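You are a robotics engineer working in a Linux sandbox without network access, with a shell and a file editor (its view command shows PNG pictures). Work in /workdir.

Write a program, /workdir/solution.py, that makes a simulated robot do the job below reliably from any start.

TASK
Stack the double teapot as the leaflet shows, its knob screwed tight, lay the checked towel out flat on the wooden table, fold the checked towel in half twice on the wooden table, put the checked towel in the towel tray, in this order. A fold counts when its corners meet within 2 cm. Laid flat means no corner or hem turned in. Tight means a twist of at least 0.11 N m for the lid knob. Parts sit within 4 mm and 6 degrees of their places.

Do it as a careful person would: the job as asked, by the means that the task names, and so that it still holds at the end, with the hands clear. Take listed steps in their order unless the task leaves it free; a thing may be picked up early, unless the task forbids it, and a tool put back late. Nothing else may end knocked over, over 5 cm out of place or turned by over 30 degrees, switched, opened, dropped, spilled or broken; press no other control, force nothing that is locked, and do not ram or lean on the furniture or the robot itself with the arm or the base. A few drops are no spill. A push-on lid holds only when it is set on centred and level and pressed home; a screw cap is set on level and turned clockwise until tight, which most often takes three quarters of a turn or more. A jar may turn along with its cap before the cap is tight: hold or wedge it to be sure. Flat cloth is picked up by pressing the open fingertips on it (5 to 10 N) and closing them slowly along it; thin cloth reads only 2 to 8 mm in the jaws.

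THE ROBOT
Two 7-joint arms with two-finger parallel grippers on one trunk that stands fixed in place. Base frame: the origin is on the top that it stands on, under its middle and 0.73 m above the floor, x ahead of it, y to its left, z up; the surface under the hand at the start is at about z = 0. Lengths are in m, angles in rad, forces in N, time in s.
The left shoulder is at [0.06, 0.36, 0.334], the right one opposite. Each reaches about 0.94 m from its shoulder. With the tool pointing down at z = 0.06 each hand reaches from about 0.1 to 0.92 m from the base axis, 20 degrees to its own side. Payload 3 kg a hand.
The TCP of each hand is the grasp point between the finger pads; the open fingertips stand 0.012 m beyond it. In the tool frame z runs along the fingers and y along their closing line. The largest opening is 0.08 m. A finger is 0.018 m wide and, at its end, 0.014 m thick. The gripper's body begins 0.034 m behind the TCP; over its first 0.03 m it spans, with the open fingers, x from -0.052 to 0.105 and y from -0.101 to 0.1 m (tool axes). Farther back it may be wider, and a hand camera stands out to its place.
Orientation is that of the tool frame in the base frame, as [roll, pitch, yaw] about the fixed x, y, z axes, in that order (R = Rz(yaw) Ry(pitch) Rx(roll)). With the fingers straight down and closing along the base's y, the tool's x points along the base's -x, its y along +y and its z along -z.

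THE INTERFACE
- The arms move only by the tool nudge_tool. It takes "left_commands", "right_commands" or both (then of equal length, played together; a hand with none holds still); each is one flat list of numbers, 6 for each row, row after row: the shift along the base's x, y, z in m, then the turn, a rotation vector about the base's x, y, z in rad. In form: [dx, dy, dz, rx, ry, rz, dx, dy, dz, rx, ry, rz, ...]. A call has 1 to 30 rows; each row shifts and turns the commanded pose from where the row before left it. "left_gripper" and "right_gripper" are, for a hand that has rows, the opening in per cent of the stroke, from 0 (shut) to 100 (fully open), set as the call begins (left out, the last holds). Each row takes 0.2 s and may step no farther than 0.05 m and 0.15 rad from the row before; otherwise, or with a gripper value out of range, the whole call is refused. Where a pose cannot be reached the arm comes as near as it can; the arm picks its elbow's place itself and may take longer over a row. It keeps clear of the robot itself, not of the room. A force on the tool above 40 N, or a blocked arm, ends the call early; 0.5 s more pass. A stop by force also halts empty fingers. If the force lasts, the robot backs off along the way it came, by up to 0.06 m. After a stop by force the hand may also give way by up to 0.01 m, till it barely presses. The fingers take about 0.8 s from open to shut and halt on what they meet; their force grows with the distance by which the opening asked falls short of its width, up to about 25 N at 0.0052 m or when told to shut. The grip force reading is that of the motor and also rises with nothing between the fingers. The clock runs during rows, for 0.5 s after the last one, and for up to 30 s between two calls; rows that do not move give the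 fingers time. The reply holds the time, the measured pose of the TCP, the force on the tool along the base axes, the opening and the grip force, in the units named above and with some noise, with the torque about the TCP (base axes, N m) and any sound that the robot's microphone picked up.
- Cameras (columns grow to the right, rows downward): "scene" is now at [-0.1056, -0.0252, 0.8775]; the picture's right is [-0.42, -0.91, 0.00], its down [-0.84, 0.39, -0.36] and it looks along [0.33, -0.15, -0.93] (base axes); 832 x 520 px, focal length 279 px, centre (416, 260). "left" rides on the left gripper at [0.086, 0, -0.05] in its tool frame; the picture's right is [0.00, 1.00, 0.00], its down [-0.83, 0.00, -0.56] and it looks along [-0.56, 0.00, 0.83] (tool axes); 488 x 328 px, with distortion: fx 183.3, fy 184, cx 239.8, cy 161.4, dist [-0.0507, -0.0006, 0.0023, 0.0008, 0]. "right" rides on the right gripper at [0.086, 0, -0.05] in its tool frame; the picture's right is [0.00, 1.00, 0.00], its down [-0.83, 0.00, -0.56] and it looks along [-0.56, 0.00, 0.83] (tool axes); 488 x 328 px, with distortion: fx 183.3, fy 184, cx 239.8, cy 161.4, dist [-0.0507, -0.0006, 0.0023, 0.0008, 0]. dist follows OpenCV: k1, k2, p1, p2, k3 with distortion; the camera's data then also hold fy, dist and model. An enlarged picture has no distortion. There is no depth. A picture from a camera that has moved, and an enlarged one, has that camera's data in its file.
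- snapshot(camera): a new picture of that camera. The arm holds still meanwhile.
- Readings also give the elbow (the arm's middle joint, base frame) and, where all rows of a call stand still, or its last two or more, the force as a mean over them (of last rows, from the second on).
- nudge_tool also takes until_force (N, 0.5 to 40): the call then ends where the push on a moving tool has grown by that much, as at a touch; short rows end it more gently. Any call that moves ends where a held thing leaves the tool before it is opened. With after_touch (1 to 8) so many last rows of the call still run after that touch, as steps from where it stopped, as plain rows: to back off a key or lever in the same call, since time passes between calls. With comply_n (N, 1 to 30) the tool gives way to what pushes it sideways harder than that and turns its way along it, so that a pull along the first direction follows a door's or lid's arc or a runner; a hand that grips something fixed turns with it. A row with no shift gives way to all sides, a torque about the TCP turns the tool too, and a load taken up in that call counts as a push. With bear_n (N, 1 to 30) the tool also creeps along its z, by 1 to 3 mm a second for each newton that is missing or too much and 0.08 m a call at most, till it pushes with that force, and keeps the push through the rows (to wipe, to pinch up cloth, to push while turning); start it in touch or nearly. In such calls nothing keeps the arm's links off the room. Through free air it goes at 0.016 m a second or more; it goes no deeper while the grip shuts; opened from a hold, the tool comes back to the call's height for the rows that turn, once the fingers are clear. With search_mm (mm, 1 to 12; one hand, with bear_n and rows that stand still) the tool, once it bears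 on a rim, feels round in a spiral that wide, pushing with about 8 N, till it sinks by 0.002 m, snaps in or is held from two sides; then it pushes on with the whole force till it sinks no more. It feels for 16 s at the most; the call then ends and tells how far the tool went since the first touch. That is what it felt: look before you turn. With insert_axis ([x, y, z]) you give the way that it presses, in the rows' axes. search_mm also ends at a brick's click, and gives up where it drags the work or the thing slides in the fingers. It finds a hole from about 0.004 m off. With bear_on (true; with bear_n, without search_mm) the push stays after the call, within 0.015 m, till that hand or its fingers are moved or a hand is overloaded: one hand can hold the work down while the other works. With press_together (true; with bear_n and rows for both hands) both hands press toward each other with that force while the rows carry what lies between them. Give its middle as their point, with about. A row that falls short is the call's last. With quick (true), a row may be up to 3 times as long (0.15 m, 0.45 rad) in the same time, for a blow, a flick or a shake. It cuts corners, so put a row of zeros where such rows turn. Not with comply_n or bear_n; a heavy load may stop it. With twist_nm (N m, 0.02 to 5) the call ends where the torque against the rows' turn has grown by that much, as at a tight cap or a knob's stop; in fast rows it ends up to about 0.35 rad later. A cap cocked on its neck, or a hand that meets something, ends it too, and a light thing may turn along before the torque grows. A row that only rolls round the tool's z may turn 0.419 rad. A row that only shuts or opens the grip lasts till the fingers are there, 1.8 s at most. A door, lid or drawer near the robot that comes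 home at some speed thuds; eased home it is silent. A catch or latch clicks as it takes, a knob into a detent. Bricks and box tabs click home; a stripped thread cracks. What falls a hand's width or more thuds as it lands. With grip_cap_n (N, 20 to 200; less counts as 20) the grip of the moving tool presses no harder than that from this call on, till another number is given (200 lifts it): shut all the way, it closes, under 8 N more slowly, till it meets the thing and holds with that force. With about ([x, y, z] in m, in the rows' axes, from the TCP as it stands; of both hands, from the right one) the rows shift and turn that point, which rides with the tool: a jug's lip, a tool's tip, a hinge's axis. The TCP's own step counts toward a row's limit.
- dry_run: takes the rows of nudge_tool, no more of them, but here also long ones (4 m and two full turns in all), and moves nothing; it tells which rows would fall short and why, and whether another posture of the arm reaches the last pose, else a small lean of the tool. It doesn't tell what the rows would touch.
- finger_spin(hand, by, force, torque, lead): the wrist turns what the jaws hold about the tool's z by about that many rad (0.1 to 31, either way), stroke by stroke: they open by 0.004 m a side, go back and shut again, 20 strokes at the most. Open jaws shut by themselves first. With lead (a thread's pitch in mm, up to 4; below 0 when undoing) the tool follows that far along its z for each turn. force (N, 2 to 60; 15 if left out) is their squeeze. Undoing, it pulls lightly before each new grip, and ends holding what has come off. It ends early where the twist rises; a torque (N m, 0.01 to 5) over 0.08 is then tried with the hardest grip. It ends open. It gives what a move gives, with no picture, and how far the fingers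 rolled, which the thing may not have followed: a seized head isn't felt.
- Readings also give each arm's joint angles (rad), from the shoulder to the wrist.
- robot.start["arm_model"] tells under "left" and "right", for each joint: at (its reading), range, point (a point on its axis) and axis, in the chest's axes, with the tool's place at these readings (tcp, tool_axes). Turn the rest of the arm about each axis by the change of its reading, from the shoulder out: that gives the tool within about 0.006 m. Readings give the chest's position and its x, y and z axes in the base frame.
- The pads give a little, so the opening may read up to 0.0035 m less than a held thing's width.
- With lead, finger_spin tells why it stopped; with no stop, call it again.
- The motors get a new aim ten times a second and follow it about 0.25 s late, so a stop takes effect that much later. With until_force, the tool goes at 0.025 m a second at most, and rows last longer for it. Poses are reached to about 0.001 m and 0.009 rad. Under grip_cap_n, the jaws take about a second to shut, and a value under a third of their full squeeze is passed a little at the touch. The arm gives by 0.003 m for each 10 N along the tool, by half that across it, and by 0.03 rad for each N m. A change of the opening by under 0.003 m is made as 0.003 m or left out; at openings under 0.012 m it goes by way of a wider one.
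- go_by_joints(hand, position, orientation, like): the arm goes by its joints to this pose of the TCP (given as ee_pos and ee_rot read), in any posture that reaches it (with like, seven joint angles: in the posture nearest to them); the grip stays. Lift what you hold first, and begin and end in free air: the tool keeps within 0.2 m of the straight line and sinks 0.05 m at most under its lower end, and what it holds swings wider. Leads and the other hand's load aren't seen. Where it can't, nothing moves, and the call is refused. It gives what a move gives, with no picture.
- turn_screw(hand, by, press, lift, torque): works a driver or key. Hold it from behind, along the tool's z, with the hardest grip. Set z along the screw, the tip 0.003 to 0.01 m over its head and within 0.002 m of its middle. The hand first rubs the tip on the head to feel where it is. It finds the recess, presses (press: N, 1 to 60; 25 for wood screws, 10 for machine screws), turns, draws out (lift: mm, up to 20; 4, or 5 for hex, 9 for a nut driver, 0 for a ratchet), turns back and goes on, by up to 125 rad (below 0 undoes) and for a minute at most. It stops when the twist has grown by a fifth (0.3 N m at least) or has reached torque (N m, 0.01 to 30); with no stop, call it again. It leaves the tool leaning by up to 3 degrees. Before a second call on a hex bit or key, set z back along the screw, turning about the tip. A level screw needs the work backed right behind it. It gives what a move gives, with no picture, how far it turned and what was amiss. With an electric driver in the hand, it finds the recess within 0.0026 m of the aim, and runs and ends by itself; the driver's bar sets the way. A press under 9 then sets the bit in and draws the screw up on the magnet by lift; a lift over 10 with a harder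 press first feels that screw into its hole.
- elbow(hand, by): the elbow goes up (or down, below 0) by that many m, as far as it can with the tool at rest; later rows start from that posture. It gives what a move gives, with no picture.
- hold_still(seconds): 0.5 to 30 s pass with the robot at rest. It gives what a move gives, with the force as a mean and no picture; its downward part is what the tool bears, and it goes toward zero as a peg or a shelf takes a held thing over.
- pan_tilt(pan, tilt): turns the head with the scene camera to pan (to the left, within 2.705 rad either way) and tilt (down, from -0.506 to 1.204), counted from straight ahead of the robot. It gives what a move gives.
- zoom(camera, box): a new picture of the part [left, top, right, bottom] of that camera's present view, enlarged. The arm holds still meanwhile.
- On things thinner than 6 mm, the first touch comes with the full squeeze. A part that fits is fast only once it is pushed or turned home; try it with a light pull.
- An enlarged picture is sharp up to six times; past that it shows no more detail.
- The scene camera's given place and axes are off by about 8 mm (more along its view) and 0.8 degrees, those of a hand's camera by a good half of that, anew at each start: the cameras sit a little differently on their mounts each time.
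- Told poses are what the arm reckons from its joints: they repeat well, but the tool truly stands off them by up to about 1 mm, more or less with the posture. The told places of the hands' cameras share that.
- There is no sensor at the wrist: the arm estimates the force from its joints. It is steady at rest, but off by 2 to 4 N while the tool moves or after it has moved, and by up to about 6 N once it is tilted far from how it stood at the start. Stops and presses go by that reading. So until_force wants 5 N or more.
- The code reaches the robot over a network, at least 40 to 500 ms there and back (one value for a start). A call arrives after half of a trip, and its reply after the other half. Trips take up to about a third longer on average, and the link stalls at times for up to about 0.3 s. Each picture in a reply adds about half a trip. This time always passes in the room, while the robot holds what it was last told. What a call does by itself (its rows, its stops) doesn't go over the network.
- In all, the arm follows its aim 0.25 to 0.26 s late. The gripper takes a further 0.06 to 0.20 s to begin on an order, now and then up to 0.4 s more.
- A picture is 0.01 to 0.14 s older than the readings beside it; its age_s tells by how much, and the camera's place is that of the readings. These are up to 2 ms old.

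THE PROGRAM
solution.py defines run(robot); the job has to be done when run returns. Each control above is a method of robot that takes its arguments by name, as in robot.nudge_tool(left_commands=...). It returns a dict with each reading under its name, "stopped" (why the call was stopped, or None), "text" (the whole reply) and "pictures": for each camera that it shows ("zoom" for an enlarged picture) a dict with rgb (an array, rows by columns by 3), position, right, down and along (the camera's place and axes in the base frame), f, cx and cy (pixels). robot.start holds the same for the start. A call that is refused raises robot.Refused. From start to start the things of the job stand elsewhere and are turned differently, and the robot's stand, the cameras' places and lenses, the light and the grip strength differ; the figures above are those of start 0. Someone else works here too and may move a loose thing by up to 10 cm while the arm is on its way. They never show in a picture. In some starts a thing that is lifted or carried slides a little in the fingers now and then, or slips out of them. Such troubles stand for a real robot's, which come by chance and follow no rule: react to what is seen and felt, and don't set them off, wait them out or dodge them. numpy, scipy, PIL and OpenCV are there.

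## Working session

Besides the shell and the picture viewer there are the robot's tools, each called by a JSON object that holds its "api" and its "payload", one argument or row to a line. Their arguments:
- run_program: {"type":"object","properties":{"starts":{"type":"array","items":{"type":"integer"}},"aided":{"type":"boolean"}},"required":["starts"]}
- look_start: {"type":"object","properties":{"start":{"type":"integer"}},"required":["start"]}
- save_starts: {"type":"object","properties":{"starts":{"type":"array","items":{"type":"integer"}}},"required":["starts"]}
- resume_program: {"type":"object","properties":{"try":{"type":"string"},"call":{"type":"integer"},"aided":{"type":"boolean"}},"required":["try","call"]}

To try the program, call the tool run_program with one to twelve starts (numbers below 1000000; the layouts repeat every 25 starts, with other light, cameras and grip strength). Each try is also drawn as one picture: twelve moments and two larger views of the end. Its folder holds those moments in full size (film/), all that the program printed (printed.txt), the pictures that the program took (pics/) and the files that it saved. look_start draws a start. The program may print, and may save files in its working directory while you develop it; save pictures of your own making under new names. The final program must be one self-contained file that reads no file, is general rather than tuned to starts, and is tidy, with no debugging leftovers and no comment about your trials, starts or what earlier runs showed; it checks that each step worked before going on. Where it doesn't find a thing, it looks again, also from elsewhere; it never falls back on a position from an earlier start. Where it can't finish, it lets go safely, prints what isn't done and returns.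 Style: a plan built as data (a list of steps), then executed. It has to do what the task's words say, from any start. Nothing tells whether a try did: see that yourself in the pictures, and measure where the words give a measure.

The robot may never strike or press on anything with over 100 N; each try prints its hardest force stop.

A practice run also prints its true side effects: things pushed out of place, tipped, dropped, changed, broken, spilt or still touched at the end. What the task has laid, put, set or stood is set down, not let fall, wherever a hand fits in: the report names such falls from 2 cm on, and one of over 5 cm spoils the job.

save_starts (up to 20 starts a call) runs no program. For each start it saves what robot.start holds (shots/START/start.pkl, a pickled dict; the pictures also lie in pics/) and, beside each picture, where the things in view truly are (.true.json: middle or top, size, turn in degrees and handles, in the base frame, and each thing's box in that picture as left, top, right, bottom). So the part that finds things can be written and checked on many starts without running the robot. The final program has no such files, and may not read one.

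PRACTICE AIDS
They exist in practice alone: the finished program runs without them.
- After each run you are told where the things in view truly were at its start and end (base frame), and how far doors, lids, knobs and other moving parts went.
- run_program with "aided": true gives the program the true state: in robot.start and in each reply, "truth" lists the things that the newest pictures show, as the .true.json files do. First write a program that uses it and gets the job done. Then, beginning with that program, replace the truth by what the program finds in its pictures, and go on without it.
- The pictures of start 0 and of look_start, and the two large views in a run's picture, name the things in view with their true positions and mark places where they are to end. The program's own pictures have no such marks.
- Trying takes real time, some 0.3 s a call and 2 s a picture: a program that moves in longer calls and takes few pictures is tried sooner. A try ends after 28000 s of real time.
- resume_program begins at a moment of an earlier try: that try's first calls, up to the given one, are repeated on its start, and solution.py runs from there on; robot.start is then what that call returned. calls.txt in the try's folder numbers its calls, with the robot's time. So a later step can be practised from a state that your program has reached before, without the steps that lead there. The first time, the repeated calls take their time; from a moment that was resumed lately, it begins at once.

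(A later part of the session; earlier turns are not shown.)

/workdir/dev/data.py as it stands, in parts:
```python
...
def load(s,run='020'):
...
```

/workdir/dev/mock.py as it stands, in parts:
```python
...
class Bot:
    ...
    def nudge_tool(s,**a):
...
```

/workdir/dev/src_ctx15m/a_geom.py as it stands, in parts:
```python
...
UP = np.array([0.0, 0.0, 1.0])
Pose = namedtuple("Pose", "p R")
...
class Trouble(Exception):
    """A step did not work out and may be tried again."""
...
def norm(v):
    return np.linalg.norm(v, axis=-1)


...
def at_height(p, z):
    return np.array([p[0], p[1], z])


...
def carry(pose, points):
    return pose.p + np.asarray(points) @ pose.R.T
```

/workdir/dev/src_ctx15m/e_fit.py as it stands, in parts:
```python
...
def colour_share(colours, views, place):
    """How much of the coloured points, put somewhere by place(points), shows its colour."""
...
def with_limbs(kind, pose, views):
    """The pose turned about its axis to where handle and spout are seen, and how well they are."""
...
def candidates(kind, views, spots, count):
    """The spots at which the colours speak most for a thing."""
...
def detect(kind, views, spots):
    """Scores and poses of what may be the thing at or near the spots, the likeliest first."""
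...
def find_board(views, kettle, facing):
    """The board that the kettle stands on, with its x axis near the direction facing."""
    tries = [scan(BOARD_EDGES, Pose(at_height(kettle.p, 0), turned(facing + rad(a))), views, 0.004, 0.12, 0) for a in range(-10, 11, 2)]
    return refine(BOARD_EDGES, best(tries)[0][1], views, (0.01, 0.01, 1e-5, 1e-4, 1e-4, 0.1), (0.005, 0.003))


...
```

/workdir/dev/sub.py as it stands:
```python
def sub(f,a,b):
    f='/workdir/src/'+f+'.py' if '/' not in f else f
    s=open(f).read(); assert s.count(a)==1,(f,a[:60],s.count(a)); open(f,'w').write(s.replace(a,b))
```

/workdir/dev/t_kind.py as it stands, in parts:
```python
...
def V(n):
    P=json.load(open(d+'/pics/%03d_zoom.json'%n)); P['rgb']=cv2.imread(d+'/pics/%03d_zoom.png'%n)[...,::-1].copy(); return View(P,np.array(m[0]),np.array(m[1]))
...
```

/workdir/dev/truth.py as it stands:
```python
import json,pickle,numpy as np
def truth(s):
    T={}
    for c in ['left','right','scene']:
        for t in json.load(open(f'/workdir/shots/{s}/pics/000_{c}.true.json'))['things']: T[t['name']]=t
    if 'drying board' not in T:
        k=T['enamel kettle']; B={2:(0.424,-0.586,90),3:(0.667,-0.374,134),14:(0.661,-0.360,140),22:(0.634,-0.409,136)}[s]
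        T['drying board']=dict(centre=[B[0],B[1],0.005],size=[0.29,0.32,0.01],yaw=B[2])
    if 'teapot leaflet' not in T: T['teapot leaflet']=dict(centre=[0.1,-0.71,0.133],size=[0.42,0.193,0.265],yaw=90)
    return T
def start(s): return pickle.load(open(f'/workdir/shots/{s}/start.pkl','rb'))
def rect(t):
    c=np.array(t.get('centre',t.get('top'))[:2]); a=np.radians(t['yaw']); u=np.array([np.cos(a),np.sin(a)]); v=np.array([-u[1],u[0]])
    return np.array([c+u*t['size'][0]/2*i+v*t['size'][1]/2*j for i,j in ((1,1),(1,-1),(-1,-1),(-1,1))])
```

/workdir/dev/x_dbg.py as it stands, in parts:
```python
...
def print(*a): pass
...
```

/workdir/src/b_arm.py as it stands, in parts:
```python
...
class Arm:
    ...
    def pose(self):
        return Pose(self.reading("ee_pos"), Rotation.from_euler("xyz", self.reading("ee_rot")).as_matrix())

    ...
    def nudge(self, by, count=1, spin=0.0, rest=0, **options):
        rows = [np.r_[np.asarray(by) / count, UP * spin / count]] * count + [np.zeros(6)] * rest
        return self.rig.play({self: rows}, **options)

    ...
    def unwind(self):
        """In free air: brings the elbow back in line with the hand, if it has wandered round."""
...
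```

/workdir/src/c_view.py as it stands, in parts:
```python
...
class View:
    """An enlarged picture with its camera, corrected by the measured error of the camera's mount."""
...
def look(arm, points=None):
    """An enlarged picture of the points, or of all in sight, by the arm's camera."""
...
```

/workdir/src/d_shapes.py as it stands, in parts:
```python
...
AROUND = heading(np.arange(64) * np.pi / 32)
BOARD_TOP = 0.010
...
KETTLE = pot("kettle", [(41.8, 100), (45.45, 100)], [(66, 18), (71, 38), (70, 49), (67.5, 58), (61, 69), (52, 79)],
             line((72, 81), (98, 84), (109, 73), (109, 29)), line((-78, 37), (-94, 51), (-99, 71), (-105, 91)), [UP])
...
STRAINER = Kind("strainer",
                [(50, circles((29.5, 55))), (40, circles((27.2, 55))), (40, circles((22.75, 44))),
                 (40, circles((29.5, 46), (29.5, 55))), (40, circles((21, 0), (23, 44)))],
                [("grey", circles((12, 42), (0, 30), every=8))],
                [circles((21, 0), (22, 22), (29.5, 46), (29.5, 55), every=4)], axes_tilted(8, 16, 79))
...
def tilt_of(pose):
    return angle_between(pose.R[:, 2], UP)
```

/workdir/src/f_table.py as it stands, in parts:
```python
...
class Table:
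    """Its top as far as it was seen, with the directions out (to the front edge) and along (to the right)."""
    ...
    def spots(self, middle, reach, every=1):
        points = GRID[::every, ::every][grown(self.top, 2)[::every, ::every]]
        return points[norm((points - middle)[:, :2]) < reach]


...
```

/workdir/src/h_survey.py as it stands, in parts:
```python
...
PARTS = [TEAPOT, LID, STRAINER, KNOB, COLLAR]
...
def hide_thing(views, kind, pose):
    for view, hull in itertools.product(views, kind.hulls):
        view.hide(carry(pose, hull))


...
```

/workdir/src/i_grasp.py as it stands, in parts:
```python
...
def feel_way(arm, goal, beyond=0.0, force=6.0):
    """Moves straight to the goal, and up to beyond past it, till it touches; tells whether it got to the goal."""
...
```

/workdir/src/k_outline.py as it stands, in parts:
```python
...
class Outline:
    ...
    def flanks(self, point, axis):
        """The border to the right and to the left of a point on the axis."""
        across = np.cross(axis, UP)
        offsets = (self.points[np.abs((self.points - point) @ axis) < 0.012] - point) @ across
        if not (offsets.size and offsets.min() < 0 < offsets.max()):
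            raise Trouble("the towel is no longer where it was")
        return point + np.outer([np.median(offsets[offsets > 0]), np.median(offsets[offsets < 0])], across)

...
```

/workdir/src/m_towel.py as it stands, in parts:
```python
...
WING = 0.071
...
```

```bash
cd /workdir && cat src/f_table.py; ls dev; sed -n 1,75p dev/x_dbg.py | cut -c1-220; dev/jj 175_start120 14 60 R | awk '{print $1,$10}' | tr '\n' ' '
```

```text
# ---------------------------------------------------------------- the table

CELL = 0.005
GRID = np.stack(np.meshgrid(np.arange(-0.15, 1.15, CELL), np.arange(-1.1, 0.6, CELL), [0.0]), -1)[:, :, 0]


def painted(views, colour, points=GRID):
    return np.any([view.paint(colour, points) for view in views], axis=0)


def largest(mask):
    _, labels, stats, _ = cv2.connectedComponentsWithStats(mask.astype(np.uint8))
    return labels == 1 + stats[1:, cv2.CC_STAT_AREA].argmax() if len(stats) > 1 else mask


def grown(mask, cells):
    """The mask grown by that many cells, or shrunk if they are below 0."""
    return (cv2.dilate if cells > 0 else cv2.erode)(mask.astype(np.uint8), disc(abs(cells))) > 0


def filled(mask):
    return cv2.fillConvexPoly(np.zeros(mask.shape, np.uint8), cv2.convexHull(cv2.findNonZero(mask.astype(np.uint8))), 1) > 0


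class Table:
    """Its top as far as it was seen, with the directions out (to the front edge) and along (to the right)."""

    def __init__(self, views):
        self.bare = largest(grown(grown(painted(views, "wood"), -1), 1))
        if self.bare.sum() * CELL ** 2 < 0.1:
            raise Trouble("the table is not in view")
        self.top = filled(self.bare)
        rim = GRID[self.bare & grown(~self.bare & painted(views, "cool") & ~grown(self.top, -5), 2)]
        angles = rad(np.arange(-20, 66, 0.5))
        depths = rim @ heading(angles).T
        limits = np.percentile(depths, 95, axis=0)
        index = np.exp(-np.abs(depths - limits) / 0.012).sum(0).argmax()
        self.facing, self.edge = angles[index], np.median(depths[depths[:, index] > limits[index] - 0.025, index]) - CELL / 2
        self.out, self.along = heading(self.facing), heading(self.facing - np.pi / 2)

    def at_edge(self, point, beyond=0.0):
        return point + (self.edge + beyond - point @ self.out) * self.out

    def measure_edge(self, view, point):
        """Measures the edge more finely near the point, if the view shows it there: the wood's warmth ends at it."""
        steps = np.arange(-0.025, 0.025, 0.0005)
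        points = self.at_edge(at_height(point, 0)) + np.arange(-0.2, 0.2, 0.005)[:, None, None] * self.along + steps[:, None] * self.out
        points = points[view.sees(points).all(1)]
        warmth = sample(view.rgb[..., 1] - view.rgb[..., 2], view.project(points))
        drops = -gaussian_filter1d(warmth, 4, order=1)
        found = steps[drops.argmax(1)][view.paint("wood", points)[:, :40].any(1) & ~view.paint("check", points)[:, 30:].any(1)]
        if len(found) > 12 and np.median(np.abs(found - np.median(found))) < 0.004:
            self.edge += np.median(found)

    def spots(self, middle, reach, every=1):
        points = GRID[::every, ::every][grown(self.top, 2)[::every, ::every]]
        return points[norm((points - middle)[:, :2]) < reach]


def find_tray(views):
    """The tray's pose, with y along its length, or None unless all of it is in view."""
    points = GRID[largest(grown(grown(painted(views, "yellow", GRID + UP * TRAY_TOP), -1), 1))]
    if len(points) < 100:
        return None
    middle, size, angle = cv2.minAreaRect(points[:, :2].astype(np.float32))
    if np.abs(np.sort(size) - 2 * TRAY_HALF).max() > 0.025:
        return None
    return Pose(at_height(middle, 0), turned(rad(angle) + (size[0] > size[1]) * np.pi / 2))


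at
base.py
crop
data.py
dj
draw.py
f2
f3
first.pkl
gen.py
inst.pkl
jj
last
lib.py
maps.py
mock.py
mont.py
mounts.pkl
mp
ol
pe
pj
points.txt
rect.py
rep
rq
src_ctx14
src_ctx15m
sub.py
t1.py
t_cal.py
t_close.py
t_col.py
t_col2.py
t_corner.py
t_edge.py
t_f1.py
t_flat.py
t_glob.py
t_hem.py
t_hems.py
t_hue.py
t_kind.py
t_lay.py
t_lay2.py
t_leaf.py
t_lies.py
t_mount.py
t_ng.py
t_pe.py
t_ph.py
t_ph2.py
t_prof.py
t_prof2.py
t_side.py
t_spike.py
t_still.py
t_table.py
t_tilt.py
t_tw.py
t_views.py
truth.py
vis.py
x_d.py
x_dbg.py
x_e.py
x_f.py
x_gather.py
x_p.py
x_r.py
x_reach.py
x_s.py
x_sc.py
x_screw.py
x_stack.py
x_state.py
x_t.py
x_tq.py
x_tr.py
x_tw.py
x_w.py
x_whole.py
x_z.py
zp


# ---- development tracing
import time as _time, traceback as _tb
np.set_printoptions(precision=4, suppress=True, linewidth=170)
VERBOSE = 0
def print(*a): pass
_JL = open('joints.txt','w'); _LOG = open('log.txt', 'w'); _S = []; _TR = {}
_NAMES = dict(kettle='enamel kettle', teapot='enamel teapot', strainer='tea strainer', lid='teapot lid', knob='lid knob', collar='knob collar')
def log(*a):
    __import__('builtins').print('%.0f' % float(_S[0].rig.state['t']) if _S else '', *a, file=_LOG, flush=True)
def _mm(v): return '(' + ' '.join('%.1f' % (1000 * x) for x in v) + ')'
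def _err(kind, pose):
    t = _TR.get(_NAMES[kind.name])
    if not t: return ''
    d = carry(pose, kind.centre) - t['centre']
    if kind.limbs: d += heading(rad(t['yaw'])) * (0.003 if kind is TEAPOT else 0.0017)
    return 'err' + _mm(d) + ' tilt %.0f/%s' % (np.degrees(tilt_of(pose)), t['tilt'])
_Scene_init = Scene.__init__
def _init(self, robot):
    if 'arm_model' not in robot.start:
        robot.start['arm_model'] = {'left': {'point': [[0.06, 0.36, 0]]}, 'right': {'point': [[0.06, -0.36, 0]]}}; robot.start['chest position'] = [0, 0, 0.334]
    _Scene_init(self, robot); _S.append(self)
Scene.__init__ = _init
_call = Rig.call; _N = [0, 0]
def _traced_call(self, control, **kw):
    r = _call(self, control, **kw); _N[0] += 1; _N[1] += control == 'zoom'
    if 'right_joint angles' in r: __import__('builtins').print(_N[0],*np.round(np.r_[r['left_joint angles'],r['right_joint angles'],r['left_ee_pos'],r['right_ee_pos'],r['left_elbow'],r['right_elbow'],r['left_finger_gap']
    for t in r.get('truth') or []: _TR[t['name']] = t
    extra = [x for x in r['text'].split('\n') if 'heard' in x or 'short' in x or 'reach' in x]
    if r['stopped'] and 'limit at 40' in r['stopped']: log('   spike',r['stopped'][8:28],_N[0])
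    elif (r['stopped'] and 'as was asked' not in r['stopped']) or extra: log('   call', _N[0], str(r['stopped'])[8:80], [x[:5] + x[x.rfind('(row'):][:75] for x in extra], r.get('right_ee_pos'))
    return r
Rig.call = _traced_call
def _wrap(name, show):
    f = globals()[name]
    def g(*a, **k):
        t0 = _time.process_time(); r = f(*a, **k); m = show(r, *a, **k)
        if m: log(name, m, '[c%d p%d %.1fs]' % (_N[0], _N[1], _time.process_time() - t0))
        return r
    globals()[name] = g
if 0: _wrap('fit', lambda r, kind, poses, views, span, rise=1, *a, **k: None if span == 0.015 or span == 0.016 else '%s %.2f %s %s' % (kind.name, r[0], _mm(r[1].p), _err(kind, r[1])))
if 0: _wrap('calibrate', lambda r, s: _mm(s.right.mount))
if 0: _wrap('detect', lambda r, kind, *a: kind.name + str([(round(float(q), 2), p.p[:2].round(3).tolist()) for q, p in r]))
if VERBOSE: _wrap('choose_grasp', lambda r, s, kind, pose, things, leans=0, *a, **k: None if leans == (0,) else kind.name + (' None' if r is None else ' lean %.0f tilt %.0f roll %.0f' % (np.degrees(angle_between(-r.R[:, 
if VERBOSE: _wrap('pick', lambda r, s, kind, tool: 'gap %.4f' % s.right.gap)
if VERBOSE: _wrap('feel_way', lambda r, arm, g, *a, **k: '%s dz %.1f' % (r, 1000 * (arm.pose.p[2] - g.p[2])))
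if VERBOSE: _wrap('set_down', lambda r, s, g: _mm(s.right.pose.p))
if VERBOSE: _wrap('seen_in_hand', lambda r, s, v: _err(s.right.load.kind, compose(s.right.pose, s.right.load.pose)))
_trouble_with = trouble_with
def trouble_with(scene, name, action, *a):
    t0 = _N[0]; t = _trouble_with(scene, name, action, *a)
    if t is not None: log('TROUBLE', name[:22], '|', str(t)[:90], 'c%d-%d' % (t0, _N[0]))
    elif name not in ('backing off', 'letting go'): _OK.append('%s c%d' % (name.split()[2 if name.startswith('put the') or name.startswith('set') else 0], _N[0])); _done(scene, name)
    return t
_OK = []
def _done(scene, name):
    if name.startswith('screw') or name.endswith('the tray'): log('ok', *_OK); _OK.clear()
_allows = Rig.allows
def _traced_allows(self, paths): _N[0] += 1; return _allows(self, paths)
Rig.allows = _traced_allows
15 [631,197,210] 17 [888,-23,214] 19 [974,1,214] 21 [653,211,362] 23 [489,252,164] 25 [401,228,163] 27 [416,175,158] 29 [506,167,160] 31 [771,211,359] 33 [817,260,360] 35 [467,260,360] 37 [819,40,360] 39 [653,-95,294] 41 [615,-1,264] 43 [468,40,360] 45 [494,67,161] 47 [406,76,161] 49 [620,-2,262] 51 [656,-91,292] 53 [168,139,361] 54 [168,140,361] 56 [54,63,161] 58 [-9,47,160] 59 [-9,47,160] 60 [-8,47,201] 
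```

```bash
cd /workdir && cat dev/lib.py | head -40; cat > dev/t_sv.py <<'E'
import sys,glob,json,os,time
exec(''.join(open(f).read() for f in sorted(glob.glob('/workdir/src/[a-z]_*.py'))))
def views_of(d):
    m=json.load(open(d+'/mount.json')); out=[]
    for f in sorted(glob.glob(d+'/pics/*_zoom.png')):
        def mk(f=f):
            P=json.load(open(f[:-4]+'.json')); P['rgb']=cv2.imread(f)[...,::-1].copy(); return View(P,np.array(m[0]),np.array(m[1]))
        out.append((int(os.path.basename(f)[:3]),mk))
    return out
if __name__=='__main__':
    d='/workdir/runs/'+sys.argv[1]; V=[mk() for _,mk in views_of(d)[:6]]; wide,whole,tiles=V[0],V[1],V[2:]
    T=Table([wide,whole]); k=detect(KETTLE,[whole],T.spots(np.array([.6,-.33,0]),0.4))[0][1]; k=Pose(at_height(k.p + UP * 0.1 @ k.R.T, BOARD_TOP), np.eye(3)); k=with_limbs(KETTLE,k,tiles)[1]
    print('board',find_board([whole],k,T.facing).p)
    hide_thing(tiles,KETTLE,k)
    for kind in PARTS:
        f=detect(kind,tiles,T.spots(k.p+0.05*T.along+0.07*T.out,0.5)); print(kind.name,[(round(float(s),2),carry(p,kind.centre).round(3).tolist(),round(np.degrees(tilt_of(p)))) for s,p in f])
        if f and f[0][0]>0.4: hide_thing(tiles,kind,with_limbs(kind,f[0][1],tiles)[1] if kind.limbs else f[0][1])
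    cv2.imwrite('/workdir/pics/m0.png',cv2.resize(np.vstack([np.hstack([(t.rgb*(0.5+0.5*t.clear[...,None]))[...,::-1] for t in tiles[i:i+2]]) for i in(0,2)]),(976,656)))
E
python dev/t_sv.py 175_start103; python dev/t_sv.py 175_start120
```

```text
import glob,sys
sys.path[:0]=['/workdir/dev']
for _f in sorted(glob.glob('/workdir/src/[a-y]_*.py')): exec(compile(open(_f).read(),_f,'exec'),globals())
from data import load,mont,pic
np.set_printoptions(precision=4,suppress=True,linewidth=170)
def table_of(st):
    from truth import truth
    w=truth(st%25)['wooden table']; f=rad(w['yaw']-90); tb=Table.__new__(Table); tb.facing=f; tb.out,tb.along=heading(f),heading(f-np.pi/2); tb.edge=np.array(w['top'])@tb.out+0.402; return tb
board [ 6.65193350e-01 -3.76880784e-01 -1.51417395e-08]
teapot [(0.53, [0.75, -0.546, 0.047], 5), (0.12, [0.73, -0.519, 0.051], 12), (0.06, [0.684, -0.565, 0.048], 2)]
lid [(0.69, [0.803, -0.261, 0.026], 17)]
strainer [(0.48, [0.858, -0.428, 0.033], 1), (0.46, [0.861, -0.43, 0.025], 1), (0.08, [0.859, -0.675, 0.035], 7)]
knob [(0.6, [0.539, -0.243, 0.007], 1)]
collar [(0.78, [0.848, -0.325, 0.016], 31)]
board [ 6.21589895e-01 -3.38523659e-01 -2.75363551e-07]
teapot [(0.66, [0.64, -0.449, 0.048], 1)]
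lid [(0.71, [0.714, -0.27, 0.031], 1)]
strainer [(0.19, [0.662, -0.649, 0.037], 17), (0.11, [0.857, -0.617, 0.032], 2), (0.1, [0.634, -0.639, 0.032], 80)]
knob [(0.73, [0.825, -0.28, 0.013], 102)]
collar [(0.61, [0.866, -0.394, 0.009], 4)][ WARN:0@8.162] global loadsave.cpp:1063 imwrite_ Unsupported depth image for selected encoder is fallbacked to CV_8U.
[ WARN:0@5.973] global loadsave.cpp:1063 imwrite_ Unsupported depth image for selected encoder is fallbacked to CV_8U.
```

View /workdir/pics/m0.png

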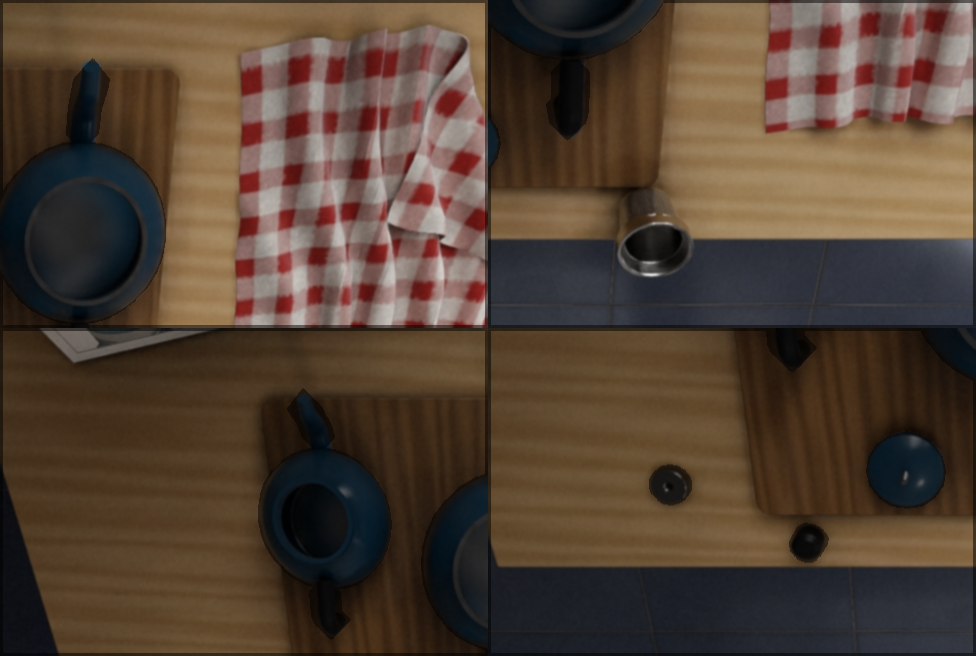

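```bash
cd /workdir && cat > dev/t_sv2.py <<'E'
import sys; sys.path.insert(0,'/workdir/dev')
from t_sv import *
d='/workdir/runs/175_start120'; A=views_of(d); print([n for n,_ in A][:30]); V=[mk() for _,mk in A[:6]]; wide,whole,tiles=V[0],V[1],V[2:]
T=Table([wide,whole]); tr=np.array([.657,-.111,0]); sp=T.spots(tr,0.05); print(len(sp), T.edge, tr@T.out)
def sc(kind,views,spots):
    return [colour_share(c, views, lambda points: spots[:, None] + points + UP * BOARD_TOP / 2) for c in (kind.colours, [("wood", (1.3 * kind.radius + 0.005) * AROUND[::4] + kind.centre)])]
i,a=sc(STRAINER,tiles,sp); s=i*(0.3+a); k=s.argmax(); print(sp[k],i[k],a[k],s[k])
c=candidates(STRAINER,tiles,T.spots(np.array([.64,-.3,0]),0.5),14); print(np.round(c,3)[:,:2].tolist()); i,a=sc(STRAINER,tiles,np.array(c)); print((i*(.3+a)).round(2))
print(detect(STRAINER,tiles,sp))
E
python dev/t_sv2.py; cat dev/t_kind.py | head -30; cat dev/mock.py | head -60
```

```text
[2, 5, 6, 7, 8, 9, 11, 14, 16, 19, 22, 24, 27, 30, 32, 35, 37, 40, 42, 45, 48, 51, 53, 56, 59, 61, 64, 66, 70, 73]
306 0.40408639918225303 0.386080302527855
[ 0.655 -0.11   0.   ] 1.0 0.5625 0.8625
[[0.667, -0.652], [0.847, -0.392], [0.846, -0.628], [0.816, -0.651], [0.634, -0.623], [0.878, -0.6], [0.897, -0.578], [0.633, -0.231], [0.687, -0.674], [0.697, -0.4], [0.654, -0.109], [0.9, -0.605], [0.514, -0.117], [0.638, -0.137]]
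[1.13 1.06 1.03 1.02 0.96 0.94 0.82 0.9  0.79 0.85 0.86 0.82 0.74 0.58]
[(np.float64(0.528598504223145), Pose(p=array([ 0.64849295, -0.11592727,  0.00659928]), R=array([[ 0.97752654, -0.02936788,  0.20875677],
       [-0.00815917,  0.98423659,  0.17666853],
       [-0.21065443, -0.17440146,  0.96187777]]))), (np.float64(0.27509925134202107), Pose(p=array([ 0.73269812, -0.13537654,  0.02645313]), R=array([[ 0.58020162,  0.40356598, -0.70746065],
       [ 0.41956256,  0.59640169,  0.68430423],
       [ 0.69809264, -0.69385843,  0.17671205]]))), (np.float64(0.23654865520273896), Pose(p=array([ 0.70352514, -0.07020582,  0.0220519 ]), R=array([[ 0.4963981 , -0.36685385, -0.78677009],
       [-0.33522142,  0.75501085, -0.56354699],
       [ 0.80075934,  0.54348584,  0.25180869]])))]
import sys; sys.path.insert(0,'/workdir/dev')
from t_corner import *
d='/workdir/runs/112_start110'; m=json.load(open(d+'/mount.json'))
def V(n):
    P=json.load(open(d+'/pics/%03d_zoom.json'%n)); P['rgb']=cv2.imread(d+'/pics/%03d_zoom.png'%n)[...,::-1].copy(); return View(P,np.array(m[0]),np.array(m[1]))
from truth import truth
mid=np.array(truth(10)['lid knob']['centre']); print(mid)
v=V(152); mid=v.on_plane(np.array([244,164.]),0.02); print(mid)
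for ns in ((152,154,157),(161,163,165),(170,172,174)):
    vs=[V(n) for n in ns]
    s,p=measure(KNOB,mid,vs[:2]); print(ns,round(s,2),p.p,round(np.degrees(tilt_of(p))),'collar',round(measure(COLLAR,mid,vs[:2])[0],2))
    s,q=fit(KNOB,[p],vs[2:],0.004,0,FLAT); print('  last',round(s,2),q.p-p.p,quality(KNOB.edges,q,vs[2:]),colour_share(KNOB.colours,vs[2:],lambda x:carry(q,x)), vs[2].rgb.mean())
cv2.imwrite('/workdir/pics/m0.png',np.hstack([np.clip(v.rgb*3,0,255)[...,::-1] for v in vs[1:]]))
"""Planner test without vision or physics: python dev/mock.py [layouts]"""
import sys; sys.path.insert(0,'/workdir/dev')
import lib; from lib import *
from truth import truth,start
G=lib.__dict__; exec(open('/workdir/src/z_plan.py').read(),G)
N={KETTLE:'enamel kettle',TEAPOT:'enamel teapot',STRAINER:'tea strainer',LID:'teapot lid',KNOB:'lid knob',COLLAR:'knob collar'}
class Bot:
    class Refused(Exception): pass
    def __init__(s,st): s.start={k:v for k,v in st.items() if k!='pictures'}; s.st=dict(s.start); s.rows=0; s.out=0
    def go_by_joints(s,**a): return {}
    def nudge_tool(s,**a):
        for h in('left','right'):
            if h+'_commands' not in a: continue
            p=np.array(s.st[h+'_ee_pos']); R=Rotation.from_euler('xyz',s.st[h+'_ee_rot']).as_matrix(); arm=getattr(s.scene,h)
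            for r in np.reshape(a[h+'_commands'],(-1,6)):
                assert norm(r[:3])<=0.05 and (norm(r[3:])<=0.15 or norm(r[3:5])<1e-9 and abs(r[5])<=0.419),r
                p=p+r[:3]; R=turn(r[3:])@R; s.rows+=1; s.out=max(s.out,arm.joints(Pose(p,R))[2]-0.712)
            s.st[h+'_ee_pos']=p; s.st[h+'_ee_rot']=Rotation.from_matrix(R).as_euler('xyz')
            if h+'_gripper' in a:
                g=a[h+'_gripper']*0.0008
                if g==0:
                    k=min(s.scene.things,key=lambda k:norm(carry(s.scene.things[k],UP*(HANDLING[k].touch if k in HANDLING else 9))-p)); g=HANDLING[k].width
                s.st[h+'_finger_gap']=g
        return dict(s.st,stopped=None,text='')
def build(n,rng,jitter=0):
    T=truth(n); b=Bot(start(n)); sc=b.scene=Scene(b); sy=rad(T['wooden table']['yaw']-90)
    tb=Table.__new__(Table); tb.facing=sy; tb.out,tb.along=heading(sy),heading(sy-np.pi/2); c=np.array(T['wooden table']['top']); tb.edge=c@tb.out+0.395
    tb.top=(abs((GRID-c)@tb.out)<0.395)&(abs((GRID-c)@tb.along)<0.69); sc.table=tb
    sc.board=Pose(at_height(T['drying board']['centre'],0),turned(rad(T['drying board']['yaw']-90)))
    t=T['teapot leaflet']; R=turned(rad(t['yaw']-90)); sc.leaflet=Pose(at_height(t['centre'],0)+R@[0.0965,0,0],R)
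    t=T['towel tray']; sc.tray=Pose(at_height(t.get('top',t.get('centre')),0),turned(rad(t['yaw'])))
    for k,m in N.items():
        t=T[m]; c=np.array(t['centre']); l=carry(inverse(sc.board),c); e=abs(l[:2])-BOARD_HALF
        d=np.r_[np.maximum(e,0)*np.sign(l[:2]),0] if (e>0).all() else np.eye(3)[e.argmax()]*np.sign(l[e.argmax()]); d=sc.board.R@unit(d)
        if t['tilt']>60: d=heading(rng.uniform(0,7))
        R=swing(UP,np.cos(rad(t['tilt']))*UP+np.sin(rad(t['tilt']))*d)@turned(rad(t['yaw'])); p=c-R@k.centre; p[2]=max(t['foot_top_z'][0],0)-(k.solid@R[2]).min()
        sc.things[k]=Pose(p,R)
    pts=sc.obstacles(); tb.bare=tb.top&(cKDTree(pts[:,:2]).query(GRID[...,:2])[0]>0.015)&(norm(GRID-T['checked towel']['centre'])>0.17)
    return b,sc
def m_inspect(scene,kind,pose): close_views(scene,kind,pose); scene.things[kind]=pose; return True
G.update(look=lambda *a:None,inspect=m_inspect,fit=lambda k,p,*a,**kw:(1,p[0]),seen_in_hand=lambda *a:None,quality=lambda *a:1,feel_way=lambda arm,g,*a,**k:arm.go(g) or True)
_pick=G['pick']; notes=[]
def m_pick(sc,k,tool):
    notes.append('%s%.0f/%.0f'%(k.name[:2],np.degrees(angle_between(-tool.R[:,2],sc.things[k].R[:,2])),np.degrees(angle_between(tool.R[:,2],-UP)))); _pick(sc,k,tool)
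G['pick']=m_pick
if __name__=='__main__':
    import time
    for i,n in enumerate([int(a) for a in sys.argv[1:]] or range(25)):
        b,sc=build(n,np.random.default_rng(i)); notes.clear(); t0=time.time()
        sc.rig.follow({sc.right:[overhead(sc,sc.things[KETTLE].p,0.25)]}); b.out=0
        try:
            for step in G['PLAN'][1:7]: step.action(sc,*step.arguments)
        except Trouble as t: notes.append('TROUBLE '+str(t))
        print(n,*notes,'rows',b.rows,'out %.3f'%b.out,'%.0fs'%(time.time()-t0))
```

```bash
cd /workdir && python - <<'E'
import sys; sys.path.insert(0,'/workdir/dev')
from sub import sub
sub('m_towel',"middle = scene.outline.flanks(hem.mean(0) + 0.045 * inward, inward).mean(0) + 0.001 * across","middle = scene.outline.flanks(hem.mean(0) + 0.045 * inward, inward).mean(0) + 0.0015 * scene.table.along")
sub('m_towel',"corner + 0.042 * out - (WING","corner + 0.036 * out - (WING")
sub('e_fit',"candidates(kind, views, spots, 5):","candidates(kind, views, spots, 14):")
sub('e_fit',"if found[-1][0] > 0.55:","if found[-1][0] > 0.5:")
sub('f_table',"return points[norm((points - middle)[:, :2]) < reach]","return points[(norm((points - middle)[:, :2]) < reach) & (norm(points) > 0.2)]")
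sub('h_survey',"""        view = look(arm)
        scene.table""","""        arm.unwind()
        view = look(arm)
        scene.table""")
sub('i_grasp','''    if not feel_way(arm, tool, force=9.0):
        raise Trouble("the fingers met something above the " + kind.name)
''','''    if not feel_way(arm, tool, force=9.0):
        if norm(arm.pose.p - tool.p) > 0.007:
            raise Trouble("the fingers met something above the " + kind.name)
        arm.nudge(UP * 0.004)
        arm.nudge(-UP * 0.0005)
''')
sub('i_grasp',"    return min(costs), tools[int(np.argmin(costs))]","    return min(zip(costs, tools), key=lambda option: option[0], default=(np.inf, None))")
E
cat > solution.py <<'E'
def run(robot):
    print(robot.start['right_ee_pos'])
    r=robot.nudge_tool(right_commands=[0]*12,bear_n=6,search_mm=5,insert_axis=[0,0,-1])
    print(r['stopped'],r['right_ee_pos'],r['t'],r['right_wrist_force']); print(r['text'][:600])
    r=robot.nudge_tool(right_commands=[0]*12,right_gripper=97)
    print(r['stopped'],r['right_ee_pos'],r['t'])
E
```

```text
(no output)
```

{"api": "resume_program", "payload": {
  "try": "175_start121",
  "call": 33
}}

```text
start 121: the program ran to its end; ended at 61 s after 2 calls; force stops 0; side effects: none; picture: runs/176_start121/film.png
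truly, at the start (base frame, m): enamel kettle middle [0.558, -0.316, 0.06], turned 45.0 degrees; enamel teapot middle [0.764, -0.47, 0.04], turned 134.0 degrees; tea strainer middle [0.76, -0.289, 0.038], turned -24.0 degrees; teapot lid middle [0.846, -0.388, 0.02], turned 162.0 degrees; knob collar middle [0.508, -0.179, 0.004], turned 68.0 degrees; lid knob middle [0.67, -0.122, 0.01], turned -30.0 degrees; checked towel middle [0.385, -0.05, 0.01], its own corners [[0.572, -0.041, 0.001], [0.375, 0.15, 0.001], [0.383, -0.058, 0.013], [0.38, -0.255, 0.002]], 59% lying open; wooden table top [0.265, -0.251, 0.0], turned 135.0 degrees; towel tray top [0.165, 0.153, 0.004], turned 145.0 degrees; drying board middle [0.622, -0.339, 0.005], turned 135.0 degrees; teapot leaflet middle [0.444, -0.641, 0.133], turned 148.0 degrees
truly, at the end (base frame, m): enamel kettle middle [0.558, -0.316, 0.06], turned 45.0 degrees; enamel teapot middle [0.559, -0.313, 0.142], turned 45.0 degrees; tea strainer middle [0.76, -0.289, 0.038], turned -24.0 degrees; teapot lid middle [0.846, -0.388, 0.02], turned 162.0 degrees; knob collar middle [0.508, -0.179, 0.004], turned 68.0 degrees; lid knob middle [0.67, -0.122, 0.01], turned -30.0 degrees; checked towel middle [0.385, -0.05, 0.01], its own corners [[0.572, -0.041, 0.001], [0.375, 0.15, 0.001], [0.383, -0.058, 0.013], [0.38, -0.255, 0.002]], 59% lying open; wooden table top [0.265, -0.251, 0.0], turned 135.0 degrees; towel tray top [0.165, 0.153, 0.004], turned 145.0 degrees; drying board middle [0.622, -0.339, 0.005], turned 135.0 degrees; teapot leaflet middle [0.444, -0.641, 0.133], turned 148.0 degrees
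[0.558, -0.3188, 0.1892]
stopped in row 2 (right hand): it sank and bears again, or is held from two sides; the commanded pose is now the measured one [0.5565, -0.3168, 0.1826] 60.1 [0.2, -0.3, -2.2]
t: 60.1
left_ee_pos: [0.4798, 0.51, 0.2]
left_ee_rot: [3.14, 0.004, -2.798]
left_wrist_force: [0.7, 2.1, 0.1]
left_mean force: [0.74, 2.03, 0.13]
left_torque: [-0.09, 0.13, 0.11]
left_finger_gap: 0.08
left_finger_force: 0.1
left_joint angles: [-0.005, -0.096, -0.342, 2.56, -0.054, 0.67, 0.042]
left_elbow: [0.1072, 0.3879, 0.6559]
right_ee_pos: [0.5565, -0.3168, 0.1826]
right_ee_rot: [-3.14, -0.004, 1.775]
right_wrist_force: [0.2, -0.3, -2.2]
right_mean force: [-0.87, 0.5, 3.03]
right_torque: [0.0, -0.1, 0.02]
right_finger_gap: 0.0588
right_finger_force: 29.7
right_joint angles: [0.106, 0.086, 
None [0.5566, -0.3168, 0.1826] 61.3
```

```bash
cd /workdir; for f in $(grep -l -E "left the tool|has left the fingers" runs/*/log.txt | sort -V); do echo "${f:5:13} $(grep -m1 -A3 -E 'TROUBLE.*(left the tool|has left the fingers)' $f | grep -E 'TROUBLE| ok ' | sed -E 's/stopped in row [0-9]+ \((right|left) hand\): //; s/; the commanded pose is now( the?)?//' | cut -c1-90 | tr '\n' ';')"; done | tail -40; echo; grep -l "screw c" runs/*/log.txt | wc -l;  grep -l -E "held thing|find c" runs/*/log.txt | wc -l
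```

```text
037_start4/lo 
065_start3/lo 
067_start22/l 
079_start22/l 
085_start22/l 
091_start50/l 51 TROUBLE set the teapot on the  | the held thing left the tool c16-27;318 ok find c16 move c16 teapot c52 strainer c73 lid c94 collar c115 knob c136 screw c188;322 ok find c191;
100_start34/l 75 TROUBLE put the strainer in th | the held thing left the tool c37-48;113 TROUBLE put the strainer in th | the held thing left the tool c50-69;265 TROUBLE put the knob on the st | the knob is no longer where it was c160-166;
112_start109/ 
112_start110/ 75 TROUBLE put the strainer in th | the held thing left the tool c37-47;207 TROUBLE put the knob on the st | the knob is no longer where it was c124-130;217 TROUBLE put the knob on the st | the knob is no longer where it was c132-138;229 TROUBLE put the knob on the st | the knob is no longer where it was c140-146;
112_start119/ 
119_start15/l 
152_start9/lo 108 TROUBLE fold once | the held thing left the tool  c26-46;
171_start124/ 96 TROUBLE put the strainer in th | the held thing left the tool c42-53;214 TROUBLE put the strainer in th | the strainer is nowhere to be seen c57-119;327 TROUBLE put the strainer in th | the strainer is nowhere to be seen c123-177;436 TROUBLE put the strainer in th | the strainer is nowhere to be seen c181-235;
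174_start108/ 79 TROUBLE put the strainer in th | the held thing left the tool c41-52;302 ok find c16 move c20 teapot c41 strainer c89 lid c110 collar c131 knob c153 screw c205;308 ok find c210;
174_start110/ 54 TROUBLE set the teapot on the  | the held thing left the tool c16-27;180 TROUBLE put the collar on the  | the collar is no longer where it was c96-102;364 ok find c16 move c16 teapot c54 strainer c75 lid c96 collar c134 knob c156 screw c208;
175_start118/ 205 TROUBLE set the teapot on the  | the held thing left the tool c98-109;237 TROUBLE set the teapot on the  | the teapot is nowhere to be seen c113-127;269 TROUBLE set the teapot on the  | the teapot is nowhere to be seen c127-145;301 TROUBLE set the teapot on the  | the teapot is nowhere to be seen c145-163;
175_start120/ 281 TROUBLE set the teapot on the  | the held thing left the tool c136-147;536 ok find c114 move c136 teapot c174 strainer c195 lid c216 collar c238 knob c260 screw ;545 ok find c318;
175_start123/ 58 TROUBLE move parts that would  | the held thing left the tool c16-31;143 TROUBLE move parts that would  | the right arm falls short c35-72;

45
56
```

```bash
cd /workdir && dev/zp 171:124:59,61,63,65,67,69 ; cp pics/m0.png pics/m1.png; python - <<'E'
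import cv2,numpy as np
a=cv2.imread('/workdir/pics/m1.png'); b=cv2.imread('/workdir/runs/175_start118/pics/141_zoom.png'); c=cv2.imread('/workdir/runs/175_start118/pics/147_zoom.png'); print(a.shape,b.shape)
h,w=b.shape[:2]; b=cv2.resize(b[int(.15*h):int(.7*h),int(.1*w):int(.5*w)],(549,480)); c=cv2.resize(c[int(.5*h):,int(.33*w):int(.7*w)],(549,480))
cv2.imwrite('/workdir/pics/m0.png',np.vstack([a,np.hstack([b,c])]))
E
cat dev/points.txt | tail -3; cat dev/gen.py | head -40; grep -n "def resumed" -A25 dev/x_t.py | cut -c1-200
```

```text
124 59 074; 124 61 077; 124 63 079; 124 65 082; 124 67 084; 124 69 087; (492, 1098, 3) (327, 488, 3)
152:2:46 152:22:26 152:6:26 152:23:28 152:9:26 152:15:27 152:0:48 152:5:26
171:115:339
171:115:308
"""writes dev/x_state.py: true layouts and the mounts measured in earlier runs"""
import glob,json,re,sys,os; sys.path.insert(0,'/workdir/dev')
from truth import truth,start
W={}
for n in range(25):
    T=truth(n); t=T['towel tray']; k=T['enamel kettle']; b=T['drying board']; l=T['teapot leaflet']; w=T['wooden table']
    W[n]=dict(table=w['top'][:2]+[w['yaw']],tray=t.get('top',t.get('centre'))[:2]+[t['yaw']],kettle=k['centre'][:2]+[k['yaw']],board=b['centre'][:2]+[b['yaw']],leaflet=l['centre'][:2]+[l['yaw']])
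M={}
for f in sorted(glob.glob('/workdir/runs/*/mount.json')):
  if int(f.split('/')[3][:3])>=91: M[int(re.search(r'start(\d+)',f)[1])]=json.load(open(f))
open('/workdir/dev/x_state.py','w').write('\n_W=%r\n_M=%r\n'%(W,M))
R={}
for l in open('/workdir/dev/points.txt'):
    for a in l.split():
        run,st,c=a.split(':'); t=[float(x.split()[1]) for x in open('/workdir/runs/%s_start%s/calls.txt'%(run,st)) if x.split()[0]==c][0]; R[t]=(int(st),a)
open('/workdir/dev/x_state.py','a').write('_R=%r\n'%R)
42:def resumed(robot,back=0.14):
43-    n,name=_R[min(_R,key=lambda t:abs(t-robot.start['t']))]; sc=fake_scene(robot,n); sc.towel=in_lane(sc,back,0); log('from',name); return sc
44-def state(sc,label,arm=None):
45-    C=tiny(sc,r=0.16); o=getattr(sc,'origin',None)
46-    if o is None: o=sc.origin=C[0]*[1,1,0]
47-    log('  ',label,spread(C),ts(C-o)); return C
48-def packet(robot,n):
49-    sc=fake_scene(robot,n); sc.towel=in_lane(sc,0.14,0); return sc
50-def shove(sc,arm,start,way,steps,gap,cam=None,label='push',z=0.0005):
51-    cam=way if cam is None else cam
52-    grip=max((grip_at(start,cam*s) for s in (1,-1)),key=lambda g:-abs(arm.roll(g)))
53-    sc.travel(arm,shifted(grip,UP*0.03),gap=gap); press_on(arm,grip,0); arm.nudge(UP*z,1)
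54-    for d in steps:
55-        persist(arm.go,shifted(arm.pose,way*d),speed=0.03); state(sc,label)
56-    peek(arm)
57-    arm.go(shifted(arm.pose,-way*0.008),within_reach(arm,shifted(arm.pose,UP*0.05-way*0.008)),speed=0.1)
58-def rel(sc,label,o=None):
59-    C=tiny(sc,r=0.2); log('  ',label,ts(C-(sc.right.pose.p*[1,1,0] if o is None else o))); return C
60-def seen(sc,corner):
61-    sc.corner=corner
62-    if 'checked towel' in _TR: C=truth(); log('  corner',ts(C[2:]-corner),'held',ts(C[:2]-sc.right.pose.p))
63-def stage(sc,label):
64-    if label not in STAGES: return
65-    sc.right.rig.call('zoom',camera='right',box=[0,30,488,358-30]) if label in('held','up','down','free') else peek(sc.right)
66-    if 'checked towel' in _TR: C=truth(); o=getattr(sc,'corner',C[2]*[1,1,0]); log('  ',label,spread(C),ts(C-o),'tcp',ts(min(sc.arms,key=lambda a:norm(a.pose.p-o)).pose.p-o))
67-def probe(sc,label):
```

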